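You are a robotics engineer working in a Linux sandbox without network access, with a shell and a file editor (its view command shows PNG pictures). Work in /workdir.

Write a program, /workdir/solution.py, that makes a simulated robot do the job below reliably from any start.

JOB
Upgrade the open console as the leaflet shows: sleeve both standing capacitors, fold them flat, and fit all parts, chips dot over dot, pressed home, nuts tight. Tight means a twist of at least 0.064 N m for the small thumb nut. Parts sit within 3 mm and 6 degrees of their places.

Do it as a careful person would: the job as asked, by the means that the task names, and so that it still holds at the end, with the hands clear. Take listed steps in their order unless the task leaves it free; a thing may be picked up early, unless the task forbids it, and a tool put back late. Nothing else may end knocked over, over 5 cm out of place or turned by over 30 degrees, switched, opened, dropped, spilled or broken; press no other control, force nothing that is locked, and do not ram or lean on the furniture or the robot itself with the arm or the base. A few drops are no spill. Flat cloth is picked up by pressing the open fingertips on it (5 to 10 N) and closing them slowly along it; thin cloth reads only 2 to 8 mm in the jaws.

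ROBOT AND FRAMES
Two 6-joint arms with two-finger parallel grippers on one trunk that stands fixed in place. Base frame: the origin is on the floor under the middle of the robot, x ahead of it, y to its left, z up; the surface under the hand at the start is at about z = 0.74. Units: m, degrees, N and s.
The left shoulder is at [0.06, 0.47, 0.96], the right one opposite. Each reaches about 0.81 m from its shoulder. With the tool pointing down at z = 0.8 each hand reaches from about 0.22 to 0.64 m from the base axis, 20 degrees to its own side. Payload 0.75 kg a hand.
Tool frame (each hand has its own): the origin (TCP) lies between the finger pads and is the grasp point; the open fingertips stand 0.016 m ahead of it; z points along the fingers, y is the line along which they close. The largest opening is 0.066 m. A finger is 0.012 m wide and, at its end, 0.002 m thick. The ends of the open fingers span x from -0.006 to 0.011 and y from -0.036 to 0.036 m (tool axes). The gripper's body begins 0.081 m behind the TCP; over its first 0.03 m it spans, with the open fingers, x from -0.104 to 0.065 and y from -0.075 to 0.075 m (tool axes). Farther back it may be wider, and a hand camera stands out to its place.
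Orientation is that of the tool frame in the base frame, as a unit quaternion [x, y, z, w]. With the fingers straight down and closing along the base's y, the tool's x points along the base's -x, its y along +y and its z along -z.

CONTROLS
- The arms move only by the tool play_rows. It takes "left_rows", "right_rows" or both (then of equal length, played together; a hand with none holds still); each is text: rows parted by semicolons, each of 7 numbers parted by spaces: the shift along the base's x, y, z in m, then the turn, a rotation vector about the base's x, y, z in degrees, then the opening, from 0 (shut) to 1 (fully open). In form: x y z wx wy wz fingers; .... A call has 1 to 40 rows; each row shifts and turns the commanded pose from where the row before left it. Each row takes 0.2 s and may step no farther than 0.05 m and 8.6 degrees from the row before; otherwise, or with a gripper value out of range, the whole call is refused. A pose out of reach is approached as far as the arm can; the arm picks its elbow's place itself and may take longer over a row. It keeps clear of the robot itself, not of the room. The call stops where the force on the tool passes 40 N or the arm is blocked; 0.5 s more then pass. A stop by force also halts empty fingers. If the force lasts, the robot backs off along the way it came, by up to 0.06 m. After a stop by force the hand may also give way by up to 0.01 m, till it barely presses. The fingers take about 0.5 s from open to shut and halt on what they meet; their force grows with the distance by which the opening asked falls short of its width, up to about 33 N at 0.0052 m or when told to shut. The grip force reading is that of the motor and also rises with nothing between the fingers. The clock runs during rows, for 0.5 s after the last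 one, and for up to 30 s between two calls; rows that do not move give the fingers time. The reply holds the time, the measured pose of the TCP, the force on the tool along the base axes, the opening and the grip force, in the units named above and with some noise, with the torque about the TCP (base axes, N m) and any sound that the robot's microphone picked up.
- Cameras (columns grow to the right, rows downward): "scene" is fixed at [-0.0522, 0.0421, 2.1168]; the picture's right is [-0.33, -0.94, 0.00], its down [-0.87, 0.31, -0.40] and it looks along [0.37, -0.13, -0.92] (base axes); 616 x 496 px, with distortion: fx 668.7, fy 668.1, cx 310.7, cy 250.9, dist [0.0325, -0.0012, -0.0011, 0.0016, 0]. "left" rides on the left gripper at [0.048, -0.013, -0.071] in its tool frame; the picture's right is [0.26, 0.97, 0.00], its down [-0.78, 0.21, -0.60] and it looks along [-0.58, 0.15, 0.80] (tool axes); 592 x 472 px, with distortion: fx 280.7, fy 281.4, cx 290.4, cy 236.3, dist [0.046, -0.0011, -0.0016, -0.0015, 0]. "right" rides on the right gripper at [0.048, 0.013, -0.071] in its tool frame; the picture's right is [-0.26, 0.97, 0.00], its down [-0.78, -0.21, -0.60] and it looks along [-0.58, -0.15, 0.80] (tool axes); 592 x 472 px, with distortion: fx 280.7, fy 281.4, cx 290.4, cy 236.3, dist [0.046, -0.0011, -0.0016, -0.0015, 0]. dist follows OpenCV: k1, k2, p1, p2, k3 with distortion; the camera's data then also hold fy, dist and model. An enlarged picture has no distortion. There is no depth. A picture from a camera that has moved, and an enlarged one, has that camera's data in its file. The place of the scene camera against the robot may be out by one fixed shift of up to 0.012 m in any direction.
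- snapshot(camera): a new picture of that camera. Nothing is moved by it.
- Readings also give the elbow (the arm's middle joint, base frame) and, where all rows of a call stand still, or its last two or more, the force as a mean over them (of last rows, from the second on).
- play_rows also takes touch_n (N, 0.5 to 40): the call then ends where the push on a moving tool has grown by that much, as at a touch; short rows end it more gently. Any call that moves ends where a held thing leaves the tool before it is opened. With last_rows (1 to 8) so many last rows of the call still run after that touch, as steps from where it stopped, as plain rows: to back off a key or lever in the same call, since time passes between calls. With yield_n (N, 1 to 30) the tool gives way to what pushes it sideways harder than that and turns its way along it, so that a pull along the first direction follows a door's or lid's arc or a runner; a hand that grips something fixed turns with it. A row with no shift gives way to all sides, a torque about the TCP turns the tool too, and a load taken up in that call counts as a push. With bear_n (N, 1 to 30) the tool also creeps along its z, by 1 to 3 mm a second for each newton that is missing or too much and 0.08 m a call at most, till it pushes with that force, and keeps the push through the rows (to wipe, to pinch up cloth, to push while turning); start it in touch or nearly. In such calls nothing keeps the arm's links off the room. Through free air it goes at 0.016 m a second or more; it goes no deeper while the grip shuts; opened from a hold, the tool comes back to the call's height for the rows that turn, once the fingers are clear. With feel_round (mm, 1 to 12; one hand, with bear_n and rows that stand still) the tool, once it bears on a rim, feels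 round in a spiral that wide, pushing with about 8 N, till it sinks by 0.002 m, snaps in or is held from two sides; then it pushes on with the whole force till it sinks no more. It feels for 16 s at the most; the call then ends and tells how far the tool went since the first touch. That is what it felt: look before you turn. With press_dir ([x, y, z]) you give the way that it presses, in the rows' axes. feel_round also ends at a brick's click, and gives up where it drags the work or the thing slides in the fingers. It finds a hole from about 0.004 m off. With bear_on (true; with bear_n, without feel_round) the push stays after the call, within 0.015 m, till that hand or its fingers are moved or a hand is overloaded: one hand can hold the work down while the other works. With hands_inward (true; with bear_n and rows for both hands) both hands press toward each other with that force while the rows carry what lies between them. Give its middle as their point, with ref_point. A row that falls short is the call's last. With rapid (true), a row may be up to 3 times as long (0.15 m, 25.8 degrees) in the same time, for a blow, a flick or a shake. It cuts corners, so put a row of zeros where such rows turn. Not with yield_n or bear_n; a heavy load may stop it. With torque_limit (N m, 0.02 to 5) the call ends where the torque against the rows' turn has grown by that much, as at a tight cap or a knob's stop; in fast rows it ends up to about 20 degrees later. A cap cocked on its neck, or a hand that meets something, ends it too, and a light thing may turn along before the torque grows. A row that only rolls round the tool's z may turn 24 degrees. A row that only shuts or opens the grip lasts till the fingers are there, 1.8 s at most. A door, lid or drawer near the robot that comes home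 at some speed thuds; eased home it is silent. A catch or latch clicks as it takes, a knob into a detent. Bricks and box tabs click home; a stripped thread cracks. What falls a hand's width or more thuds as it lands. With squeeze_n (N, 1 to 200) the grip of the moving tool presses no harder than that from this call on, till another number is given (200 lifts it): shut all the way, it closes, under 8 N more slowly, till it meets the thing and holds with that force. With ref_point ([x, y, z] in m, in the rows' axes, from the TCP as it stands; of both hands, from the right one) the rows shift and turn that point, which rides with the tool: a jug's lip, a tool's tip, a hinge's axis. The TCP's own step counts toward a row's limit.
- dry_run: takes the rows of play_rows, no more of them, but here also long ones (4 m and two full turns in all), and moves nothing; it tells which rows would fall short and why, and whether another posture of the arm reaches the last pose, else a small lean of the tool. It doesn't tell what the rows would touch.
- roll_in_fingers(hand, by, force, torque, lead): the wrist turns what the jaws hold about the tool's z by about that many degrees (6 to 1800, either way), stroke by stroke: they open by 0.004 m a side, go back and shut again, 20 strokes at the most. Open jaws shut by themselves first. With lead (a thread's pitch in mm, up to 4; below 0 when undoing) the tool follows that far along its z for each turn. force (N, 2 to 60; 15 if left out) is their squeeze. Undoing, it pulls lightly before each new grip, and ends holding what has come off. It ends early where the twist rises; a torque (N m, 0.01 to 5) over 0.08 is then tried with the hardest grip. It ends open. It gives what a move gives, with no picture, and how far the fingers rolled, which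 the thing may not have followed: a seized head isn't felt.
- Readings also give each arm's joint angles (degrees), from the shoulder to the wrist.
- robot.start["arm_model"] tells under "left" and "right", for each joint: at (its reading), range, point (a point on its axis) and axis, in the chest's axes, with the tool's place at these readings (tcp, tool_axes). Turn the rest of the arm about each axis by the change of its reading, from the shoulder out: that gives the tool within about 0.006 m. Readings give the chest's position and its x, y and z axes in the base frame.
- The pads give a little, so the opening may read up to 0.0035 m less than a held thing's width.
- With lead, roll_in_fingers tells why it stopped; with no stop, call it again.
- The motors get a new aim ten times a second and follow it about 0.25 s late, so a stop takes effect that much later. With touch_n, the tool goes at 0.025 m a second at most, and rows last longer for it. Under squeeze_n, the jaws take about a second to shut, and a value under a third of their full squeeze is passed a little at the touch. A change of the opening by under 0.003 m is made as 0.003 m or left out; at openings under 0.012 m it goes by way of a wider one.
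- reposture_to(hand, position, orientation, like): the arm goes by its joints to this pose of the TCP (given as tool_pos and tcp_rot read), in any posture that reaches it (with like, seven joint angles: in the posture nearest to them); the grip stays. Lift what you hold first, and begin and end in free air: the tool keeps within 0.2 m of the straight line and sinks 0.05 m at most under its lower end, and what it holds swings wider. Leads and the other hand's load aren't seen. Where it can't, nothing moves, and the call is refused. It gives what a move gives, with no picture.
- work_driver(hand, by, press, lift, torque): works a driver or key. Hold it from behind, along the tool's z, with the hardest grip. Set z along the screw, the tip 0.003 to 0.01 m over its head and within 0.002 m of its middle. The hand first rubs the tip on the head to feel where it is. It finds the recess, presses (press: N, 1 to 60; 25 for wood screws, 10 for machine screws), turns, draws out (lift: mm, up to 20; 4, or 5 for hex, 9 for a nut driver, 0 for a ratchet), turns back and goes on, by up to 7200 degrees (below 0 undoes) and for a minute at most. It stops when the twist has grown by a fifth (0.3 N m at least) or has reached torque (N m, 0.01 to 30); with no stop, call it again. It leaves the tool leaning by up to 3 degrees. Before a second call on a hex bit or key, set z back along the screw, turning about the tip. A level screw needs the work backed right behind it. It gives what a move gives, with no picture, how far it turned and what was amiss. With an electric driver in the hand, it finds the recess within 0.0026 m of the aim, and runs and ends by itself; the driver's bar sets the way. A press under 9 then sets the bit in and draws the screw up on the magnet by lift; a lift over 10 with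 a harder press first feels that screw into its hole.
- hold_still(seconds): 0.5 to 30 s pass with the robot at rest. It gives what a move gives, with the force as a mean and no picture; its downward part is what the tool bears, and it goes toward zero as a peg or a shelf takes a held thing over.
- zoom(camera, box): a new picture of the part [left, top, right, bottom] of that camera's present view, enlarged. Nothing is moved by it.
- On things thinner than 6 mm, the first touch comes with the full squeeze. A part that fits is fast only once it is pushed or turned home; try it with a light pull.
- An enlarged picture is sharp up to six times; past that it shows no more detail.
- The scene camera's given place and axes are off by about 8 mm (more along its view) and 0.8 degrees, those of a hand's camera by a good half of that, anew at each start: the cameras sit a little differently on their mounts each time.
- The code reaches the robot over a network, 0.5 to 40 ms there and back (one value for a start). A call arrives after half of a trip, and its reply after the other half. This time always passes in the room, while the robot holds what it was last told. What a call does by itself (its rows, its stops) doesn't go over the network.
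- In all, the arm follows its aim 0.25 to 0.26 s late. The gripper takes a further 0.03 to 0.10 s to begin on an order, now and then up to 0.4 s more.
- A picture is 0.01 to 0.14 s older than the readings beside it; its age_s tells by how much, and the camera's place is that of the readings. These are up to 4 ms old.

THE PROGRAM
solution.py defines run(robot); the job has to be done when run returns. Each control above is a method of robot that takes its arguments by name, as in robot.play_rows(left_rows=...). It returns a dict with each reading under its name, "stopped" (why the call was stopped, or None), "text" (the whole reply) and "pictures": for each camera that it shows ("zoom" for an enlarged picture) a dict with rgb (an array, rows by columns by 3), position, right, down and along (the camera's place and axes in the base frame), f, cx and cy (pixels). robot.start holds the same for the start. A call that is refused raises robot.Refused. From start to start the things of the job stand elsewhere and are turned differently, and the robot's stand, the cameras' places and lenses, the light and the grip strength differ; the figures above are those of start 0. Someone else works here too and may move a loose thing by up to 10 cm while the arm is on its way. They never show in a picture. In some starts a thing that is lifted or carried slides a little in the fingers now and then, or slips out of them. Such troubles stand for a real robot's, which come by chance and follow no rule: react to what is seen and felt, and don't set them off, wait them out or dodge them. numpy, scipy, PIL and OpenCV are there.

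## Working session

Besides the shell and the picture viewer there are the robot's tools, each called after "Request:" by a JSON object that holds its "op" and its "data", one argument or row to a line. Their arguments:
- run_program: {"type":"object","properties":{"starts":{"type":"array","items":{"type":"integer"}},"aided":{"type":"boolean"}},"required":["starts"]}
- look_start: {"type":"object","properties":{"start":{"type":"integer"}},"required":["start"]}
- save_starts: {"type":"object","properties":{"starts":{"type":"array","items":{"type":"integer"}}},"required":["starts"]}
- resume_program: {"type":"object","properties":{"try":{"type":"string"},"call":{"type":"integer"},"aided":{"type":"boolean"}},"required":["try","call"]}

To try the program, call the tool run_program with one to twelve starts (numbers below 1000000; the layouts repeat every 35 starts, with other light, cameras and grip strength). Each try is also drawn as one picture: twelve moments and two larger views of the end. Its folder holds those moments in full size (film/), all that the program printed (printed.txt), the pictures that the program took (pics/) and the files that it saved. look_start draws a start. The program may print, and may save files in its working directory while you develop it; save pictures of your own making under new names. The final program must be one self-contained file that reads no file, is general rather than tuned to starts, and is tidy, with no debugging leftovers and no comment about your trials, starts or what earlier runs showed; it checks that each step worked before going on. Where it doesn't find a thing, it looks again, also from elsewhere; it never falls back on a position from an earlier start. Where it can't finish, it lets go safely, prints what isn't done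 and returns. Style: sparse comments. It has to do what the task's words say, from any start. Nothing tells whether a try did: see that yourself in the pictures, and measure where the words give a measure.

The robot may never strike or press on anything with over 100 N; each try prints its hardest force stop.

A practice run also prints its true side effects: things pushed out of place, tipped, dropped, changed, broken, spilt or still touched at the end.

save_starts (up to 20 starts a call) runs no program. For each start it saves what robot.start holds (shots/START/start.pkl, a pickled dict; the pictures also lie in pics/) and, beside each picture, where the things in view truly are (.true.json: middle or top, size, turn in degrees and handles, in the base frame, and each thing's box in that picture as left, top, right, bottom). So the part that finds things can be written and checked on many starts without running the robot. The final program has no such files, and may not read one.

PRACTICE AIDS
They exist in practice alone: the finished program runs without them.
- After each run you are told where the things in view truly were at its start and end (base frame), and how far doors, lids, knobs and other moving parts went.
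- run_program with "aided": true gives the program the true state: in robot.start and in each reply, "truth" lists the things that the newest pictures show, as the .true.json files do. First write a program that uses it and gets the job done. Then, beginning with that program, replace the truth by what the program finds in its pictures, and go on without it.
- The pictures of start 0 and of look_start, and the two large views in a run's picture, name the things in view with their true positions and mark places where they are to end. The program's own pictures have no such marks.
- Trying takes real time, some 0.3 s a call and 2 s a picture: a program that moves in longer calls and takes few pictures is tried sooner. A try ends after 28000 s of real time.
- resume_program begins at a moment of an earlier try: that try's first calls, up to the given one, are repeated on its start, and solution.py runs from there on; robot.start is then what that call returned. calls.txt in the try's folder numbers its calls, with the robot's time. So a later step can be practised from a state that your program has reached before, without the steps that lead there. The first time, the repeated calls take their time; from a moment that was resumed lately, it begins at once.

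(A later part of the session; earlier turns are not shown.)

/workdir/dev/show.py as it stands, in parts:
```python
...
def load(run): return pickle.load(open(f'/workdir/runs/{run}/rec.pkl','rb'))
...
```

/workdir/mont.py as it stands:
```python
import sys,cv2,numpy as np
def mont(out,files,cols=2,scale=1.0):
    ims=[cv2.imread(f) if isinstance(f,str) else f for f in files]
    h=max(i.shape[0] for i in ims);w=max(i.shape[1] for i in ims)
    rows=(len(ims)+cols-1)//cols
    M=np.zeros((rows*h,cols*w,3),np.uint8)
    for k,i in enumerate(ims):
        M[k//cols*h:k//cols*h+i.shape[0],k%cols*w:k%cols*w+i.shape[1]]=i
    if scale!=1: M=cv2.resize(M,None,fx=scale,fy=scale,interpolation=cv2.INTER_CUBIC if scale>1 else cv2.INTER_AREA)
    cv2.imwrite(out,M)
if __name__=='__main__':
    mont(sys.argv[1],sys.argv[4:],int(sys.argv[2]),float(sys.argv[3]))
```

```bash
cd /workdir; d=runs/015_start15; python3 mont.py /tmp/m.png 2 1.3 $d/film/00_0s.png $d/film/11_2738s.png; sed -n 25,60p $d/log.txt | cut -c1-200; sed -n 364,384p $d/log.txt | cut -c1-260; ls runs | grep -E "start(15|50|85|120|155|190|225)$"
```

```text
    cartridge guide [ 551.88 -261.83  757.33] up 1.00 worth 1785 like 0.90 False 
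    modulator lid [520.81 242.74 757.23] up 1.00 worth 1678 like 0.94 False 
    jack block [ 473.43 -431.77  753.4 ] up -0.18 worth 1255 like 0.75 False 
    graphics chip [ 271.2  -164.22  744.08] up 1.00 worth 963 like 1.03 True 
    boot chip [416.39 336.63 743.93] up -1.00 worth 899 like 1.35 False 
    memory chip [288.5  293.25 743.91] up -1.00 worth 838 like 1.47 False 
    memory chip [318.03 152.91 748.93] up 1.00 worth 627 like 0.99 True 
    sleeve [559.48 150.52 749.06] up 0.00 worth 616 like 1.94 False 
    thumb nut [ 506.24 -290.04  751.39] up 1.00 worth 451 like 2.28 True 
    thumb nut [ 289.87 -382.5   746.45] up 1.00 worth 427 like 1.97 True 
    sleeve [361.24 221.94 749.06] up 0.01 worth 406 like 1.45 False 
    spacer [325.06 -71.48 750.67] up 1.00 worth 372 like 2.87 True 
    heat sink [276.2  -40.7  752.58] up 1.00 worth 105 like 0.26 False 
    sleeve [306.97 -74.34 755.02] up 0.00 worth 95 like 0.69 False 
    memory chip [308.98 -67.25 754.26] up -0.87 worth 81 like 0.51 False 
    memory chip [308.98 -67.25 754.26] up -0.87 worth 81 like 0.51 False 
    boot chip [310.91 -63.43 748.9 ] up -1.00 worth 155 like 0.70 False 
    boot chip [310.91 -63.43 748.9 ] up -1.00 worth 155 like 0.70 False 
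    boot chip [310.97 -44.14 749.06] up -1.00 worth 178 like 0.82 False 
    boot chip [310.97 -44.14 749.06] up -1.00 worth 178 like 0.82 False 
    graphics chip [308.62 -55.13 754.33] up -0.86 worth 209 like 0.56 False 
    graphics chip [308.62 -55.13 754.33] up -0.86 worth 209 like 0.56 False
[170 317s] plan sleeve left final  4.01 2.28 0.53 1.21 tip [-2.    0.   11.47] z [0.79 0.   0.61] y [0. 1. 0.]
[174 337s] confirm sleeve 0.93 [-1.08 -0.9  -1.22 -0.13 -0.04 -0.  ] own 631.42 2.67 [] False
[177 342s] refit sleeve 0.88 [-0.11  0.19 -0.74 -0.03  0.19 -0.  ]
[178 343s] descend 6.32 [1.44 0.82 1.32]
[179 344s] descend 3 [ 0.31  0.77 -0.2 ]
[180 345s] descend 0 [0.06 0.23 0.95]
[180 345s] at grasp 1.41 [0.06 0.23 0.95]
[181 347s] gripped 8.0 8.5 7.5
[185 355s] held 0.95 60.5 [-0.67  0.14 -0.14 -0.48 -1.47 -1.17] 7.4
[186 355s] console 0.81 261.27 [ 0.39  0.02  0.43 -0.07 -0.27 -0.02]
[189 357s] held 0.95 60.5 [-0.68  0.14 -0.14 -0.46 -1.47 -1.12] 7.4
[190 357s] console 0.82 271.02 [ 0.26 -0.05  0.12 -0.1  -0.28 -0.04]
[192 360s] descend 2.5 [ 0.02 -1.38  1.99]
[193 361s] descend 2.5 [-0.43 -0.71  0.14]
[646 1031s] STEP 5 spacer True
[646 1031s] plan upgrade card right stage  0.28 0.11 0.07 0.1 tip [0.  0.  6.5] z [ 0.  0. -1.] y [0. 1. 0.]
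[649 1038s] confirm upgrade card 0.85 [ 0.45  0.78  0.52 -1.42  0.67  0.04] own 6247.68 1.32 [('upgrade card', 5449), ('upgrade card', 819), ('upgrade card', 1025), ('upgrade card', 734)] False
[652 1042s] refit upgrade card 0.84 [-0.09  0.07  0.24  0.02  0.02  0.04]
[653 1043s] descend 14.45 [-0.58  0.1  -0.01]
[654 1044s] descend 3 [-0.25  0.62  0.47]
[655 1045s] descend 0 [-1.21 -0.09 -0.94]
[655 1045s] at grasp 6.02 [-1.21 -0.09 -0.94]
[656 1052s] gripped 39.8 40.0 14.5
[660 1057s] held 0.83 643.42 [-0.31  0.23  0.38  0.28  0.05  0.33] 39.6
[661 1058s] descend 10 [ 0.26 -0.24  0.38]
[662 1059s] descend 3 [ 0.47 -0.38  0.81]
[663 1060s] descend -1.5 [ 1.49 -0.46  2.71]
[669 1068s] search spacer 1 32
[760 1255s] tight travel 320.0 0.0 0.0 [154.2  154.28]
[767 1272s] search spacer 2 6
[786 1312s] search spacer 3 14
[830 1400s] search spacer 4 27
[913 1575s] search spacer 5 32
[1010 1787s] TROUBLE no spacer was found
[1010 1787s] STEP 6 spacer False
004_start15
011_start50
013_start15
015_start15
```

View /workdir/runs/015_start15/film.png

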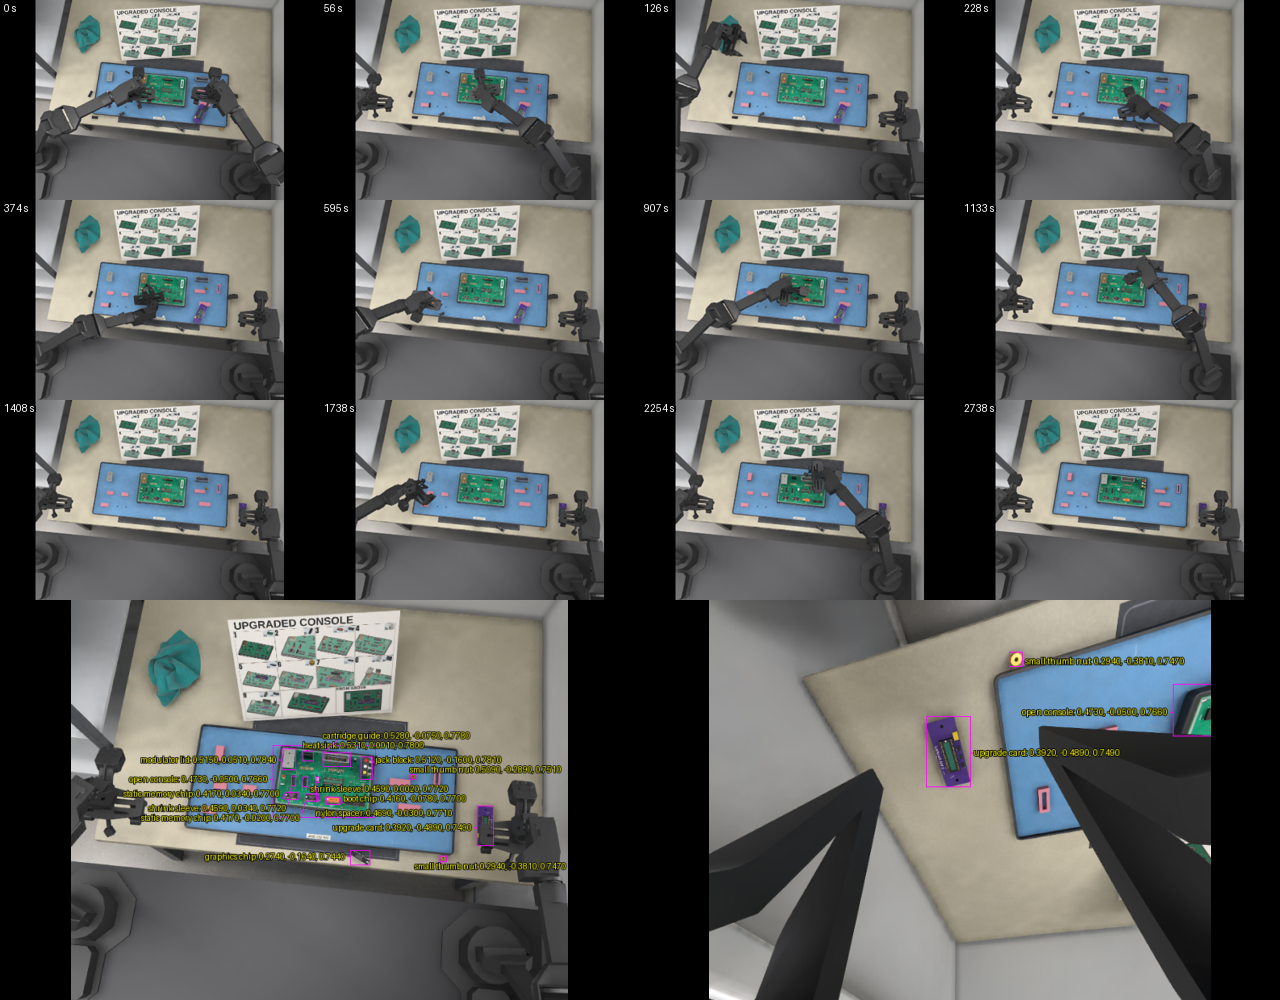

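```bash
cd /workdir; cat runs/011_start50/printed.txt; grep -n "spacer" runs/011_start50/log.txt | cut -c1-200 | head -20; ls runs/011_start50; for s in $(seq 0 19); do python3 - <<E
import json,glob,collections
f='shots/$s/pics/000_scene.true.json'
d=json.load(open(f)); d=d if isinstance(d,list) else d['things']
c=collections.Counter(t['name'] for t in d)
print($s, len(d), c['nylon spacer'], c['small thumb nut'], c['shrink sleeve'], min(round(t['centre'][0],3) for t in d))
E
done
```

```text
calls.txt
dbg
film
film.png
log.txt
pics
printed.txt
replies.pkl
solution.py
views.pkl
0 16 2 2 2 0.279
1 16 2 2 2 0.269
2 16 2 2 2 0.319
3 16 2 2 2 0.324
4 16 2 1 2 0.279
5 16 2 2 2 0.269
6 16 2 2 2 0.277
7 16 2 2 2 0.268
8 16 2 2 2 0.265
9 16 2 2 2 0.269
10 16 2 2 2 0.32
11 16 2 2 2 0.281
12 16 2 2 2 0.307
13 16 2 2 2 0.281
14 16 2 2 2 0.318
15 16 1 2 2 0.274
16 16 2 2 2 0.28
17 16 1 2 2 0.284
18 16 2 2 2 0.276
19 16 2 1 2 0.316
```

Request:
{"op": "look_start", "data": {
  "start": 15
}}

```text
t: 0.0
left_tool_pos: [0.3507, 0.0476, 0.9616]
left_tcp_rot: [0.001, 1.0, 0.006, -0.004]
left_force: [-0.4, 0.1, -0.5]
left_ft_torque: [0.0, -0.02, 0.04]
left_finger_gap: 0.066
left_gripper_force: 0.0
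left_joint angles: [55.5, 33.8, 0.0, 59.1, 0.1, 88.0, 55.3]
left_elbow: [0.182, 0.2919, 1.1761]
right_tool_pos: [0.3419, -0.2417, 1.0592]
right_tcp_rot: [0.0, 1.0, -0.004, -0.003]
right_force: [0.0, 0.4, -0.3]
right_ft_torque: [0.01, 0.01, 0.01]
right_finger_gap: 0.066
right_gripper_force: 0.1
right_joint angles: [39.1, 1.0, 0.0, 89.0, -0.1, 90.6, 39.0]
right_elbow: [0.11, -0.429, 1.259]
chest position: [-0.0, -0.0, 0.9601]
chest axes: [[1.0, 0.0004, 0.0], [-0.0004, 1.0, 0.0], [0.0, 0.0, 1.0]]
pictures: runs/016_start15/pics/000_scene.png, runs/016_start15/pics/000_right.png, runs/016_start15/pics/000_left.png
```

Request:
{"op": "save_starts", "data": {
  "starts": [50,85,120,22,57,92]
}}

```text
shots/50: start.pkl, pics/000_scene.true.json, pics/000_right.true.json, pics/000_left.true.json
shots/85: start.pkl, pics/000_scene.true.json, pics/000_right.true.json, pics/000_left.true.json
shots/120: start.pkl, pics/000_scene.true.json, pics/000_right.true.json, pics/000_left.true.json
shots/22: start.pkl, pics/000_scene.true.json, pics/000_right.true.json, pics/000_left.true.json
shots/57: start.pkl, pics/000_scene.true.json, pics/000_right.true.json, pics/000_left.true.json
shots/92: start.pkl, pics/000_scene.true.json, pics/000_right.true.json, pics/000_left.true.json
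```

```bash
cd /workdir; cat runs/011_start50/log.txt | head; for s in 15 50 85 120; do python3 - <<E
import json,glob,collections
for c in ('scene','left','right'):
    f='shots/$s/pics/000_%s.true.json'%c
    d=json.load(open(f)); d=d if isinstance(d,list) else d['things']
    print($s,c,len(d),[(t['centre'],t['tilt']) for t in d if 'spacer' in t['name']], [t['name'][:8] for t in d][-4:])
E
done; python3 mont.py /tmp/m.png 2 1.3 shots/15/pics/000_scene.png shots/50/pics/000_scene.png shots/85/pics/000_scene.png shots/120/pics/000_scene.png; cat runs/004_start15/printed.txt; grep -n spacer runs/004_start15/log.txt | head; grep -n spacer runs/013_start15/log.txt | cut -c1-200 | head -30
```

```text
[6 6s] mount 1.8 [ 50.95  11.23 -69.6 ]
[10 10s] mount 1.89 [ 54.15 -15.2  -76.97]
[13 16s] find [np.float64(0.2987448258633351), np.float64(0.2733148619490148), np.float64(0.6009857039972902), np.float64(0.6012934438725412)] 1670.69
[16 21s] cal 0.69 1272.47 [-5.28  2.36  1.35  0.68 -0.04 -0.23]
[19 31s] cal 0.74 1185.24 [-1.64 -0.32  0.39  0.37  0.37  0.08]
[22 37s] cal 0.68 1278.88 [ 0.36  0.33 -0.06 -0.01 -0.29 -0.16]
[25 42s] cal 0.72 1048.38 [-0.41  0.18 -0.08 -0.13 -0.05  0.09]
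[28 47s] cal 0.69 1665.34 [ 0.09 -0.   -0.01  0.01 -0.15 -0.04]
[31 53s] cal 0.73 1053.22 [-0.21 -0.38 -0.2   0.05 -0.04 -0.02]
[31 53s] calibrated right [-0.12 -0.38  0.3   4.89  0.46  2.58] [ 30.34 -32.67   2.99   0.     0.     0.02] [496.8  -61.61 745.     0.     0.    -1.53]
15 scene 16 [([0.327, -0.071, 0.751], 0)] ['graphics', 'modulato', 'jack blo', 'standing']
15 left 16 [([0.327, -0.071, 0.751], 0)] ['graphics', 'modulato', 'jack blo', 'standing']
15 right 16 [([0.327, -0.071, 0.751], 0)] ['graphics', 'modulato', 'jack blo', 'standing']
50 scene 16 [([0.327, -0.071, 0.751], 0)] ['graphics', 'modulato', 'jack blo', 'standing']
50 left 16 [([0.327, -0.071, 0.751], 0)] ['graphics', 'modulato', 'jack blo', 'standing']
50 right 16 [([0.327, -0.071, 0.751], 0)] ['graphics', 'modulato', 'jack blo', 'standing']
85 scene 16 [([0.327, -0.071, 0.751], 0)] ['graphics', 'modulato', 'jack blo', 'standing']
85 left 16 [([0.327, -0.071, 0.751], 0)] ['graphics', 'modulato', 'jack blo', 'standing']
85 right 16 [([0.327, -0.071, 0.751], 0)] ['graphics', 'modulato', 'jack blo', 'standing']
120 scene 16 [([0.327, -0.071, 0.751], 0)] ['graphics', 'modulato', 'jack blo', 'standing']
120 left 16 [([0.327, -0.071, 0.751], 0)] ['graphics', 'modulato', 'jack blo', 'standing']
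120 right 16 [([0.327, -0.071, 0.751], 0)] ['graphics', 'modulato', 'jack blo', 'standing']
begin 13:39:46
end 13:45:29 342.75487542152405
34:    spacer [325.44 -71.7  750.65] up 1.00 worth 191 like 2.63 True
323:[576 983s] plan spacer right final 0.64 0.19 0.21 0.24 tip [0.1  0.   6.09] z [-0.26  0.   -0.97] y [-0. -1. -0.]
324:[580 1004s] confirm spacer 0.74 [-0.15  0.81  0.07 -0.17  1.13 -5.98] own 154.99 1.6 [('graphics chip', 107), ('graphics chip', 165)] False
325:[583 1008s] refit spacer 0.73 [-0.24 -0.17  0.29  0.03  0.84  0.01]
351:[613 1042s] left spacer -0.84
356:[621 1049s] in place spacer 0.82 [0.15 0.14 0.  ] 0.16 True
357:[621 1049s] STEP 5 spacer True
358:[621 1049s] search spacer 0
371:[742 1298s] search spacer 1
372:[786 1391s] search spacer 2
373:[804 1421s] search spacer 3
374:[889 1610s] search spacer 4
375:[986 1800s] search spacer 5
376:[1031 1897s] TROUBLE no spacer was found
377:[1031 1897s] STEP 6 spacer False
558:[1281 2241s] search spacer 0
571:[1402 2487s] plan spacer right final 1.55 0.46 0.61 0.48 tip [1.6  0.   8.47] z [-0.5   0.   -0.87] y [0. 1. 0.]
572:[1405 2496s] confirm spacer 0.88 [ 0.66 -0.44  0.84  0.21  0.08 -0.01] own 379.69 2.83 [] False
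573:[1408 2498s] refit spacer 0.84 [-0.12  0.13  0.56 -0.02  0.14  0.  ]
597:[1436 2528s] left spacer -0.43
602:[1444 2534s] in place spacer 0.91 [ 0.34  0.46 -0.03] 0.65 True
603:[1444 2534s] STEP 6 spacer Truegrep: runs/004_start15/log.txt: No such file or directory
```

View /tmp/m.png

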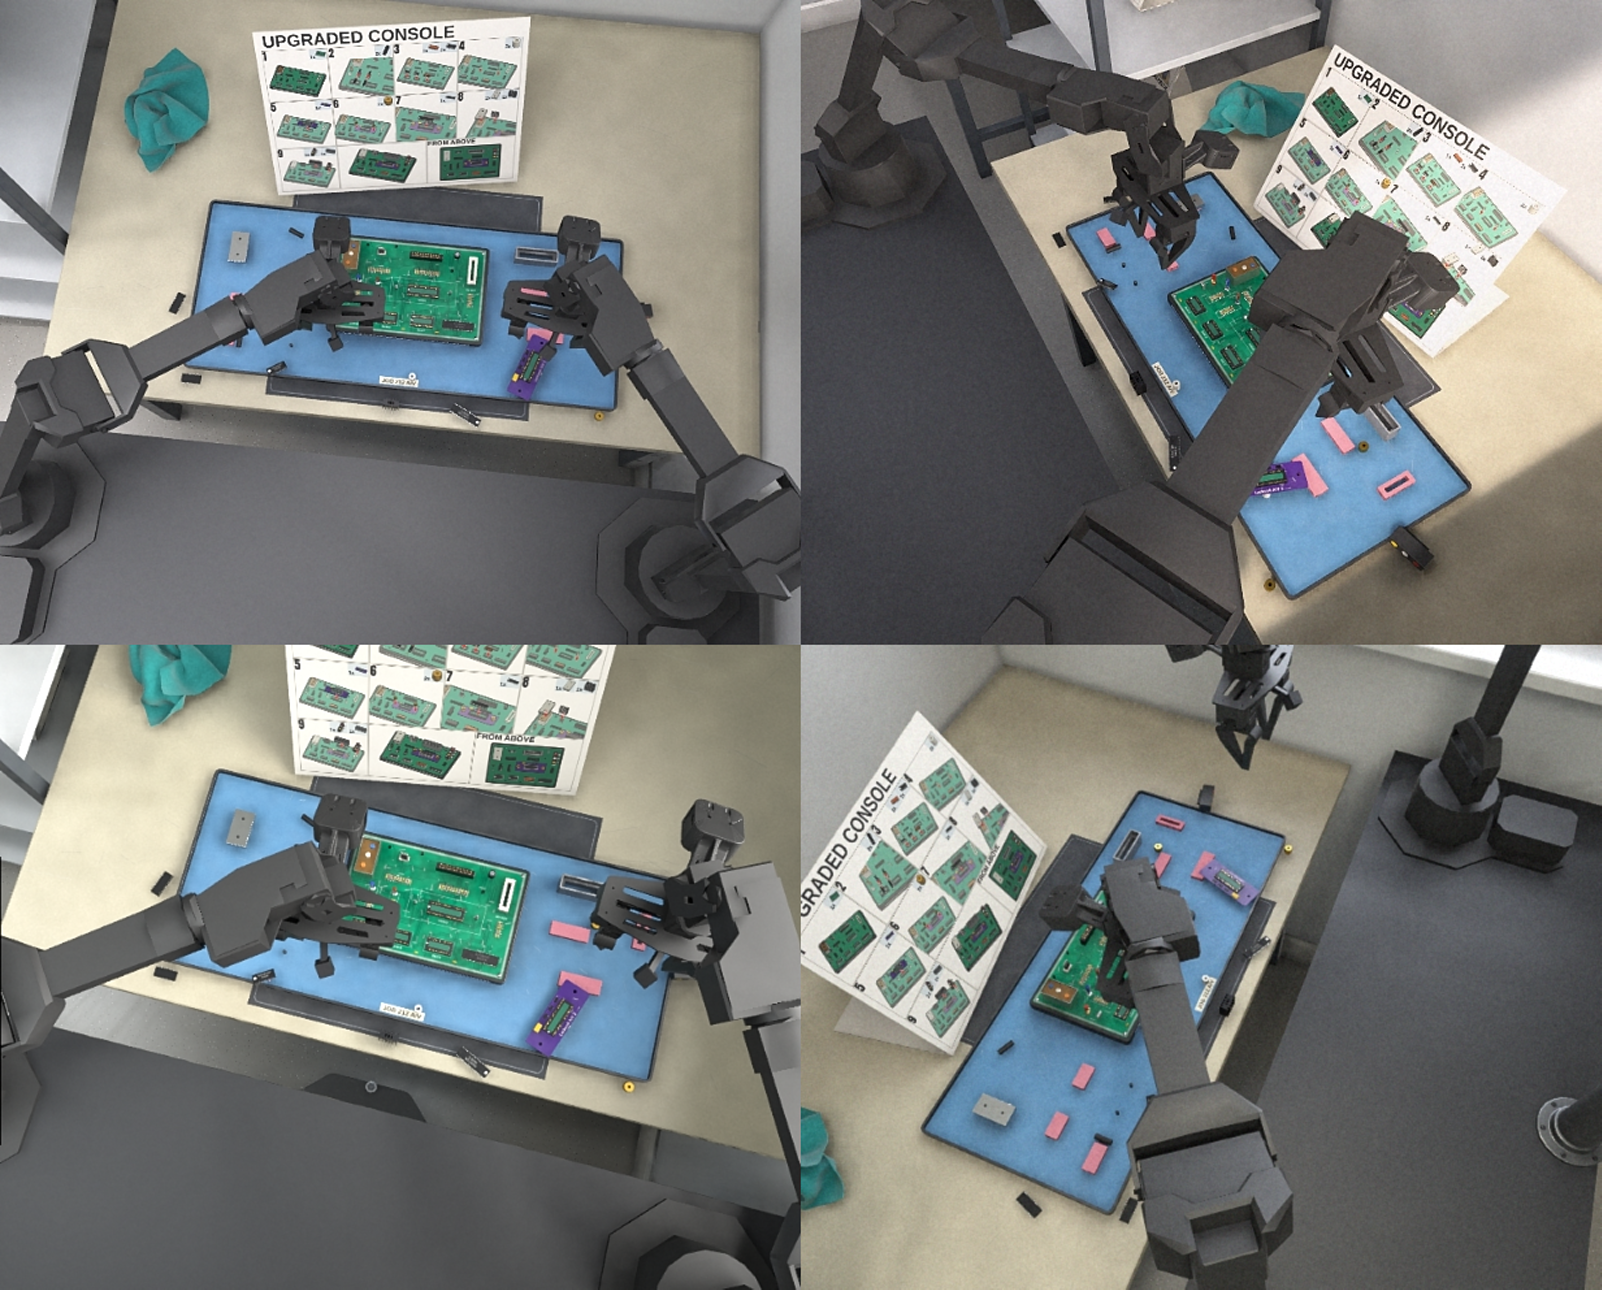

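```bash
cd /workdir; sed -n 376,575p runs/013_start15/log.txt | grep -n "STEP\|search\|plan\|study\|TROUBLE" | cut -c1-220; ls runs/013_start15/dbg | sed -n '/^139/p;/^140/p'; cat src/j_job.py
```

```text
1:[1031 1897s] TROUBLE no spacer was found
2:[1031 1897s] STEP 6 spacer False
3:[1033 1900s] plan modulator lid left final 0.6 0.29 0.04 0.27 tip [0.   0.84 3.07] z [ 0.    0.38 -0.92] y [-1. -0. -0.]
27:[1070 1951s] STEP 11 modulator lid True
28:[1070 1951s] plan heat sink right final 1.71 0.76 0.05 0.9 tip [ 0.   -3.43 16.98] z [ 0.    0.61 -0.79] y [-1. -0. -0.]
108:[1176 2099s] STEP 12 heat sink True
109:[1176 2099s] plan jack block right stage 3.16 0.44 0.04 0.81 tip [-0.46  0.   16.06] z [ 0.99  0.   -0.13] y [-0. -1. -0.]
121:[1196 2130s] plan jack block right final 0.67 0.49 0.02 0.16 tip [-0.14  0.   17.09] z [ 0.13  0.   -0.99] y [0. 1. 0.]
146:[1233 2182s] STEP 13 jack block True
147:[1233 2182s] plan cartridge guide right final 0.59 0.24 0.02 0.33 tip [ 0.9   0.   16.34] z [-0.26  0.   -0.97] y [0. 1. 0.]
178:[1275 2234s] STEP 14 cartridge guide True
183:[1281 2241s] search spacer 0
184:[1378 2449s] plan upgrade card right stage 1.53 0.26 1.2 0.07 tip [ 0.  0. 14.] z [ 0.  0. -1.] y [0. 1. 0.]
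196:[1402 2487s] plan spacer right final 1.55 0.46 0.61 0.48 tip [1.6  0.   8.47] z [-0.5   0.   -0.87] y [0. 1. 0.]
1393_held.jpg
1402_look.jpg
1405_confirm.jpg
1408_refit.jpg
from i_hands import *


# ---------------------------------------------------------------- the job

# Heights over its seat: where a part first meets the console, where it stops unforced, and below which it is in.
ENTRIES = {SLEEVE: (30, 0, 19), SPACER: (19, 0, 9), CARD: (9, 1, 3.2), NUT: (6, 4, 5.4), LID: (9, 1, 4.5), SINK: (17, 0, 6),
           JACK: (7, 1, 3.5), GUIDE: (15, 0, 7), **dict.fromkeys(CHIPS, (4, 1, 3.1))}
SNAPPING = (*CHIPS, CARD, LID, JACK)
CLEARLY_SEEN = {SINK: 0.37, LID: 0.5, JACK: 0.5, NUT: 0.45}
RESTS_ON = {CARD: SPACER, NUT: CARD, GRAPHICS: CARD}
STROKE, NUT_RUN, NUT_GRIP, TIGHT = 150 * DEG, 1400 * DEG, 4.6, 0.13
PATIENCE = 5000
PATIENCE = 3400  #dev


def sits(kind, M, seat):
    """Whether a part at M is in its seat, if not yet home."""
    off = apply(M, kind.middle) - apply(seat, kind.middle)
    aside, above = {SLEEVE: (4.5, 5), NUT: (2.2, 6.5)}.get(kind, (2.2, 2.8))
    return norm(off[:2]) < aside and off[2] < above and turn_between(kind, M, seat) < (20 if kind.round else 8) * DEG


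def sleeve_seat(k, degrees):
    """Where a sleeve sits on a capacitor that is folded so far."""
    return pivot(k, degrees) @ shift(0, 0, 2)


class Job(Hands):
    def __init__(self, robot):
        super().__init__(robot)
        self.seated, self.bent, self.station = {}, set(), None
        self.troubled = self.card_moved = False

    def locate(self, kind):
        """The likeliest loose part of a kind, searched for and looked at closely where need be."""
        for _ in range(60):
            part = max((p for p in self.loose if p.kind is kind), key=lambda p: p.likeness, default=None)
            if part is None:
                self.seek(kind)
                continue
            upright = part.pose[2, 2] > 0.7
            unsure = (kind in CHIPS and upright and not part.dotted) or (kind is NUT and not upright and not part.studied)
            if part.studied > 1 or (part.likeness > (0.55, 0.3)[part.studied] and not unsure):
                return part
            self.study(part)
        raise Hopeless(f'no {kind.name} was made out')

    def seek(self, kind):
        """Looks for a missing part, first under the card."""
        card = next((p for p in self.loose if p.kind is CARD), None)
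        if card and not self.card_moved:
            self.card_moved, place = True, card.middle
            with contextlib.suppress(NoHold):
                self.move_aside(card)
            self.scan([place], 220, 70)
        elif self.pending[0] or self.rounds < 5:
            if self.rounds == 3 and not self.pending[0]:
                self.phantoms = []
            self.search(kind)
        else:
            raise Hopeless(f'no {kind.name} was found')

    def make_room(self, part):
        """Looks again at a part that offers no hold, then clears its neighbours away, and at last distrusts it."""
        if part.studied < 2:
            return self.study(part)
        for other in sorted(self.loose, key=lambda p: norm(p.middle - part.middle) - p.kind.radius):
            if other is not part and norm(other.middle - part.middle) < other.kind.radius + part.kind.radius + 14:
                with contextlib.suppress(NoHold):
                    return self.move_aside(other)
        self.phantoms.append(part)
        self.forget(part)

    def offer(self, arm, seat, aside):
        """Lines the load up over its seat and lowers it in; returns the height at which it stays."""
        kind = arm.load.kind
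        entry, rest, inside = ENTRIES[kind]
        middle = apply(seat, kind.middle)

        def tool_at(height):
            return self.console @ shift(*aside, height) @ seat @ inv(arm.held)

        if self.hover(arm, self.console @ shift(0, 0, entry + 16) @ seat).score < 0.25:
            raise Trouble(f'the {kind.name} has turned in the fingers')
        for height in (entry + 9, entry + 5):
            if height < entry + 9:
                see_held(arm)
            self.aim_at(arm, middle, 130, False)
            if kind is not SLEEVE and self.terrain().tip_room(tool_at(rest)[None], arm.gap)[0] < -2.5:
                raise Trouble(f'the {kind.name} has slid too far')
            arm.line(tool_at(height))
        left = feel_in(arm, tool_at, entry + 2.5, rest, inside * (kind is SLEEVE))
        spy.log('left', kind.name, left)  #dev
        if kind is NUT and left < inside + 0.5:
            # A nut that has caught the thread stays behind under a light pull.
            arm.roll(arm.solve(shift(0, 0, -3) @ arm.tool), STROKE)
            arm.grip(0, 4)
            arm.rise(14)
            arm.grip(0, kind.squeeze)
        elif left > inside or kind in SNAPPING:
            return left
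        see_held(arm)
        self.glimpse(arm, middle, 130, False)
        off = apply(inv(self.console) @ arm.tool @ arm.held, kind.middle) - middle
        spy.log('seen at', off)  #dev
        return off[2] if norm(off[:2]) < (4.8 if kind.round else 2.5) else entry

    def put_in(self, arm, seat):
        """Offers the load to its seat till it goes in or stays behind there."""
        kind = arm.load.kind
        entry, _, inside = ENTRIES[kind]
        arm.heard = []
        for attempt in range(2 if kind is SLEEVE else 5):
            try:
                left = self.offer(arm, seat, self.random.normal(0, 0.5, 2) * (attempt > 1))
                if left < inside or (kind in SNAPPING and 'snap' in arm.heard):
                    return
                arm.rise(max(entry + 12 - left, 8))
            except Trouble:
                if arm.lost_load and apart(arm.tool @ arm.held, self.console @ seat)[0] < entry + 26:
                    spy.log('stayed behind', kind.name, arm.gap)  #dev
                    return
                raise
        raise Trouble(f'the {kind.name} does not go in')

    def count_in(self, n, part):
        part.seat, self.seated[n] = shift(STEPS[n][1]), part
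        part.pose = self.console @ part.seat
        self.fitted.append(part)

    def place(self, n):
        """Brings a part to the seat of step n, or at least a move nearer to it."""
        kind, seat = STEPS[n][0], self.console @ shift(STEPS[n][1])
        for part in self.loose:
            if part.kind is kind and sits(kind, part.pose, seat):
                spy.log('found in its seat', kind.name)  #dev
                self.count_in(n, part)
                self.phantoms.append(part)
                return self.forget(part)
        if n in self.bent:
            self.bent.remove(n)
            self.stand_up(n)
        part = self.locate(kind)
        if sits(kind, part.pose, seat):
            return
        try:
            move = plan(self, part, None if kind in CHIPS and not part.dotted and part.studied < 3 else seat, self.barred)
        except NoHold:
            spy.log('no hold', kind.name, part.middle, part.studied, part.likeness)  #dev
            return self.make_room(part)
        arm, seat = move.arm, inv(self.console) @ move.target
        self.pick(part, move)
        if not move.final:
            return self.set_down(arm, move.target, move.openings[1])
        if kind is NUT:
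            q = arm.solve(move.target @ NUT.likes @ inv(arm.held))
            seat = seat @ NUT.likes[np.argmin(np.where(arm.reaches(q), np.abs(q[:, 5] + 0.85 * STROKE), 9))]
        if kind is SLEEVE:
            self.bent.add(n)
        self.put_in(arm, seat)
        try:
            if kind in SNAPPING and not arm.lost_load:
                arm.grip(0, 200)
                press(arm, (10, 18, 24))
                arm.push(3, squeeze_n=5)
        finally:
            self.count_in(n, part)
            part.fast = kind in SNAPPING and 'snap' in arm.heard
            self.let_go(arm, move.openings[1])
        if not part.fast and kind is not NUT:
            part.fast = self.in_place(n, arm) and kind not in SNAPPING

    def in_place(self, n, arm=None):
        """Tells whether the part of step n is in its seat; if not, it counts as loose again."""
        part = self.seated[n]
        kind, middle = part.kind, apply(part.seat, part.kind.middle)
        seats = np.array([sleeve_seat(n, a) for a in (0, 10, 20)] if kind is SLEEVE else [shift(0, 0, 2 * (kind is NUT)) @ part.seat])
        self.fitted.remove(part)
        try:
            for attempt in range(3):
                point, size = apply(self.console, middle), kind.radius + 100
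                view = arm.look_at(point, size) if arm and not attempt else self.look_down(point, 170, size, whim=0.25 * attempt)
                if view is None:
                    continue
                steady = self.see_console(view, [(kind.shape, self.console @ part.seat)], middle)
                fits = [(track(kind.shape, view, M, 4, about_middle(kind, M, (3, 3, 1.2), 2), grain=0.4), M) for M in self.console @ seats]
                fit, M = max(fits, key=lambda pair: pair[0].score)
                spy.log('in place', kind.name, fit.score, apply(fit.pose, kind.middle) - apply(M, kind.middle), apart(fit.pose, M)[1] / DEG, mark_shows(view, kind, fit.pose)); spy.show(view, 'seat', (self.board(), self.console), (kind.shape, fit.pose))  #dev
                wrong_way = kind in CHIPS and mark_shows(view, kind, fit.pose) is False
                if fit.score > CLEARLY_SEEN.get(kind, 0.6) and sits(kind, fit.pose, M) and not wrong_way:
                    return True
                if not steady and attempt < 2:
                    self.check_console()
        finally:
            self.fitted.append(part)
        self.fitted.remove(self.seated.pop(n))
        self.recheck(Part(kind, self.console @ part.seat))
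        return False

    def press_top(self, n):
        """Presses a part home with the shut fingertips."""
        part = self.seated[n]
        spot = apply(part.seat, [0, 0, part.kind.outer[:, 2].max()])
        arm, M = self.hand_at(apply(self.console, spot) + EZ, self.console[:3, int(part.kind in (LID, JACK))])
        R = M[:3, :3]
        tip = TIP_MIDDLE + 4.5 * np.clip(-R[2, 0] / 0.06, -1, 1) * EX

        def tool_at(height):
            return pose(R, apply(self.console, spot + height * EZ) - R @ tip)

        arm.opening, arm.heard = 34, []
        travel(arm, arm.solve(tool_at(24)), self.terrain())
        self.aim_at(arm, spot, 120)
        arm.grip(0, 200)
        descend(arm, tool_at(0), (10,), 1)
        feel_in(arm, tool_at, 5, 0, sways=0)
        press(arm, (12, 20, 27 + 3 * min(part.presses, 1)))
        part.fast, part.presses = 'snap' in arm.heard, part.presses + 1
        arm.rise(24)
        arm.grip(45)
        part.fast = part.fast or (self.in_place(n, arm) and part.presses > 2)

    def tighten(self, n):
        """Runs a nut down its stud stroke by stroke, at last slowly and with the hardest grip."""
        nut = self.seated[n]
        foot = nut.seat[:3, 3]
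        arm, M = self.hand_at(apply(self.console, foot + 5 * EZ), self.console[:3, 0])
        R = arm.tool_at(np.r_[arm.solve(M)[:5], -STROKE])[:3, :3]

        def tool_at(height):
            return pose(R, apply(self.console, foot + height * EZ) - R @ [1, 0, TIP])

        arm.opening = 24
        travel(arm, arm.solve(tool_at(28)), self.terrain())
        self.aim_at(arm, foot, 110)
        descend(arm, tool_at(NUT_GRIP), (14, 7, 0))
        strikes = 0
        try:
            while not nut.fast:
                slowly = nut.turned > NUT_RUN
                arm.grip(0, 200 if slowly else 15, 4)
                spy.log('stroke', nut.turned / DEG, apply(inv(self.console) @ arm.tool, [0, 0, TIP]) - foot, arm.gap, 'drift', apply(self.console, foot) - apply(self.station, foot))  #dev
                if abs(arm.gap - 13) > 2.2 or nut.turned > 3 * NUT_RUN:
                    break
                back = (apply(self.station, foot) - apply(self.console, foot)) * [1, 1, 0]
                q = arm.solve(shift(back / max(norm(back) / 3, 1)) @ tool_at(NUT_GRIP))
                # A stroke that is cut short or drags the console may have met the end of the thread, so the next one is slow.
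                turned, nut.turned = nut.turned + 2 * STROKE, max(nut.turned + STROKE, NUT_RUN + STROKE)
                for to in np.linspace(-STROKE, STROKE, 26)[1:] if slowly else [STROKE]:
                    arm.roll(q, to, rest=3 if slowly else 1)
                    strikes = tally_twist(arm, strikes) if slowly else 0
                    if strikes > 2:
                        nut.fast = True
                        break
                if not nut.fast:
                    arm.grip(24)
                    arm.roll(arm.solve(tool_at(NUT_GRIP)), -STROKE)
                    self.aim_at(arm, foot, 100)
                    nut.turned = turned
                    if abs(apply(inv(self.console) @ arm.tool, [0, 0, TIP])[2] - foot[2] - NUT_GRIP + 0.3) < 2.5:
                        arm.correct(0.6, 0.5)
                        arm.line(tool_at(NUT_GRIP), learn=None)
                    else:
                        descend(arm, tool_at(NUT_GRIP), (7, 0))
        finally:
            arm.grip(24, rest=3)
        arm.rise(26)
        if not nut.fast and self.in_place(n, arm):
            nut.turned = min(nut.turned, 2 * NUT_RUN)

    def fit(self, n):
        if self.done(n):
            return True
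        if n not in self.seated:
            self.place(n)
        elif STEPS[n][0] is NUT:
            self.tighten(n)
        elif STEPS[n][0] in SNAPPING:
            self.press_top(n)
        else:
            part = self.seated[n]
            part.fast = self.in_place(n)
        return self.done(n)

    def stand_up(self, k):
        """Centres a bare capacitor between the fingers, since a sleeve that did not go on may have bent it over."""
        arm, _ = self.straddle(np.r_[CAPACITORS[k], CAP_TOP - 6], 50)
        arm.grip(0, 5, 6)
        spy.log('stand up', arm.gap)  #dev
        arm.grip(30, rest=3)
        arm.rise(34)

    def fold(self, k):
        """Pushes a sleeved capacitor over along its arc with the shut fingers."""
        def tool_at(degrees, clear):
            return pose(R, apply(self.console @ pivot(k, degrees), [0, 4.3 + clear, 18]) - R @ TIP_MIDDLE)

        sleeve, middle = self.seated[k], apply(pivot(k, 45), [0, 5, 18])
        arm, M = self.hand_at(apply(self.console, middle), self.console[:3, 1])
        R, arm.opening = M[:3, :3], 30
        travel(arm, arm.solve(shift(0, 0, 30) @ tool_at(0, 13)), self.terrain())
        self.aim_at(arm, middle, 130)
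        arm.opening = 0
        descend(arm, tool_at(0, 13), (14, 0), 1.5)
        arm.through(arm.solve(np.array([tool_at(a, 2 - a / 45) for a in range(0, 91, 6)])), learn=None)
        arm.line(tool_at(90, -5), learn=None)
        spy.log('folded', arm.tips - apply(tool_at(90, 0), TIP_MIDDLE), arm.force, arm.heard)  #dev
        arm.line(tool_at(90, 34), learn=None)
        self.folded[k], sleeve.seat = True, sleeve_seat(k, 90)
        arm.grip(50)
        view = arm.look_at(apply(self.console, middle), 110)
        self.see_console(view, near=middle)
        fits = [track(SLEEVE.shape, view, self.console @ sleeve_seat(k, a), 1.5, stiffness((1, 1, 2.5), 1), grain=0.4) for a in (90, 75, 60, 40, 20, 0)]
        spy.log('fold', np.array([f.score for f in fits]), untwist(inv(self.console @ sleeve.seat) @ fits[0].pose)); spy.show(view, 'fold', (self.board(), self.console), (SLEEVE.shape, fits[0].pose))  #dev
        if fits[0].score < max(0.4, *[f.score - 0.03 for f in fits]):
            self.folded[k], sleeve.seat = False, sleeve_seat(k, 0)
        self.set_console(self.console, middle)
        return self.folded[k]

    def farthest_seat(self, M):
        shoulders = np.array([arm.chain.shoulder for arm in self.arms])
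        return max(norm((apply(M, at) - shoulders)[:, :2]).min() + 65 * (kind is NUT) for kind, at in STEPS)

    def draw_console(self):
        """Draws the console a little nearer by its video socket where a seat is at the end of the arms' reach."""
        if self.farthest_seat(self.console) < 680:
            return True
        if self.station is None:
            steps = [shift(x, y, 0) for x in range(-32, 1, 2) for y in range(-24, 25, 2) if np.hypot(x, y) < 34.5]
            self.station = min(steps, key=lambda S: max(self.farthest_seat(S @ self.console), 672) + 0.05 * norm(S[:3, 3])) @ self.console
        way = (self.station - self.console)[:3, 3] * [1, 1, 0]
        if norm(way) < 5:
            return True
        for part in self.loose:
            if np.any(np.all(np.abs(apply(inv(self.station) @ part.pose, part.kind.skin)[:, :2]) < [140, 96], 1)):
                self.move_aside(part)
                return False
        spot = np.array([25, -4, PCB + 1])
        arm, M = self.straddle(spot, 30)
        try:
            arm.grip(0, 200, 4)
            spy.log('drag', way, arm.gap, arm.tips - apply(M, TIP_MIDDLE))  #dev
            if abs(arm.gap - 19) < 3:
                arm.line(shift(way) @ M, 4, learn=None)
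                lag = np.clip((way + apply(M, TIP_MIDDLE) - arm.tips) @ unit(way), 0, 10)
                arm.line(shift(way + lag * unit(way)) @ M, 4, learn=None)
                spy.log('dragged', arm.tips - apply(M, TIP_MIDDLE), arm.force)  #dev
                arm.relax()
                self.set_console(shift((arm.tips - apply(M, TIP_MIDDLE)) * [1, 1, 0]) @ self.console)
        finally:
            arm.grip(30, rest=3)
        arm.rise(34)
        if not self.glimpse(arm, spot, 130):
            self.check_console()
        return False

    def persist(self, step, *args, attempts=20, patience=PATIENCE):
        """Repeats a step till it tells that it is done."""
        self.barred, self.rounds, self.pending = [], 0, [[]]
        for _ in range(attempts):
            if max(arm.reply['t'] for arm in self.arms) > patience:
                break
            try:
                if self.troubled:
                    self.recover()
                self.troubled = False
                if step(*args):
                    return True
            except Exception as trouble:
                spy.log('TROUBLE', trouble) if isinstance(trouble, Trouble) else spy.crash()  #dev
                if not isinstance(trouble, Trouble) and _ > 2: self.troubled = True; break  #dev
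                self.troubled = True
                if isinstance(trouble, Hopeless):
                    break
        return False

    def done(self, n):
        return n in self.seated and self.seated[n].fast

    def assemble(self):
        for n, (kind, _) in enumerate(STEPS):
            if not self.done(n) and all(self.done(m) for m, (other, _) in enumerate(STEPS) if other is RESTS_ON.get(kind)):
                self.persist(self.fit, n)
                spy.log('STEP', n, kind.name, self.done(n))  #dev
            for k in (0, 1) if n == 1 else ():
                if self.done(k) and not self.folded[k]:
                    self.persist(self.fold, k, attempts=4)

    def work(self):
        self.prepare()
        retry(self.survey)
        self.persist(self.draw_console, attempts=6)
        self.station = self.console
        self.assemble()
        # Nothing snaps on the heat sink and the guide, so they are checked last; what is missing gets a second turn.
        for n, (kind, _) in enumerate(STEPS):
            if kind in (SINK, GUIDE) and self.done(n):
                self.persist(self.look_over, n, attempts=2)
        self.assemble()

    def look_over(self, n):
        return n not in self.seated or self.in_place(n)

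    def withdraw(self):
        for arm in self.arms:
            self.park(arm)
        return True

    def left_to_do(self):
        return ([f'fit the {kind.name}' for n, (kind, _) in enumerate(STEPS) if not self.done(n)]
                + ['fold a capacitor' for folded in self.folded if not folded])


def press(arm, forces):
    """Pushes down ever harder till something snaps home."""
    arm.goal = arm.q.copy()
    for force in forces:
        if 'snap' not in arm.heard:
            arm.push(force)
            spy.log('press', force, arm.tips - apply(arm.tool_at(arm.goal), TIP_MIDDLE), arm.force, arm.heard)  #dev


def tally_twist(arm, strikes):
    """Adds up the evidence that a nut is tight; the torque reading is too noisy to trust once."""
    twist = arm.twist()
    if twist > TIGHT:
        twist = min(twist, arm.twist(True) + 0.02)
    if twist < 0.6 * TIGHT and strikes < 2:
        return 0
    return strikes + int(twist > TIGHT) + int(twist > 1.45 * TIGHT)


def run(robot):
    robot = spy.start(robot)  #dev
    job = Job(robot)
    try:
        job.work()
    except Exception as error:
        print('Stopped:', error)
        spy.crash()  #dev
        job.troubled = True
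    job.persist(job.withdraw, attempts=4, patience=np.inf)
    undone = job.left_to_do()
    print('Not done: ' + ', '.join(undone) if undone else 'The console is upgraded.')
    spy.log('END', undone, spy.cpu())  #dev
```

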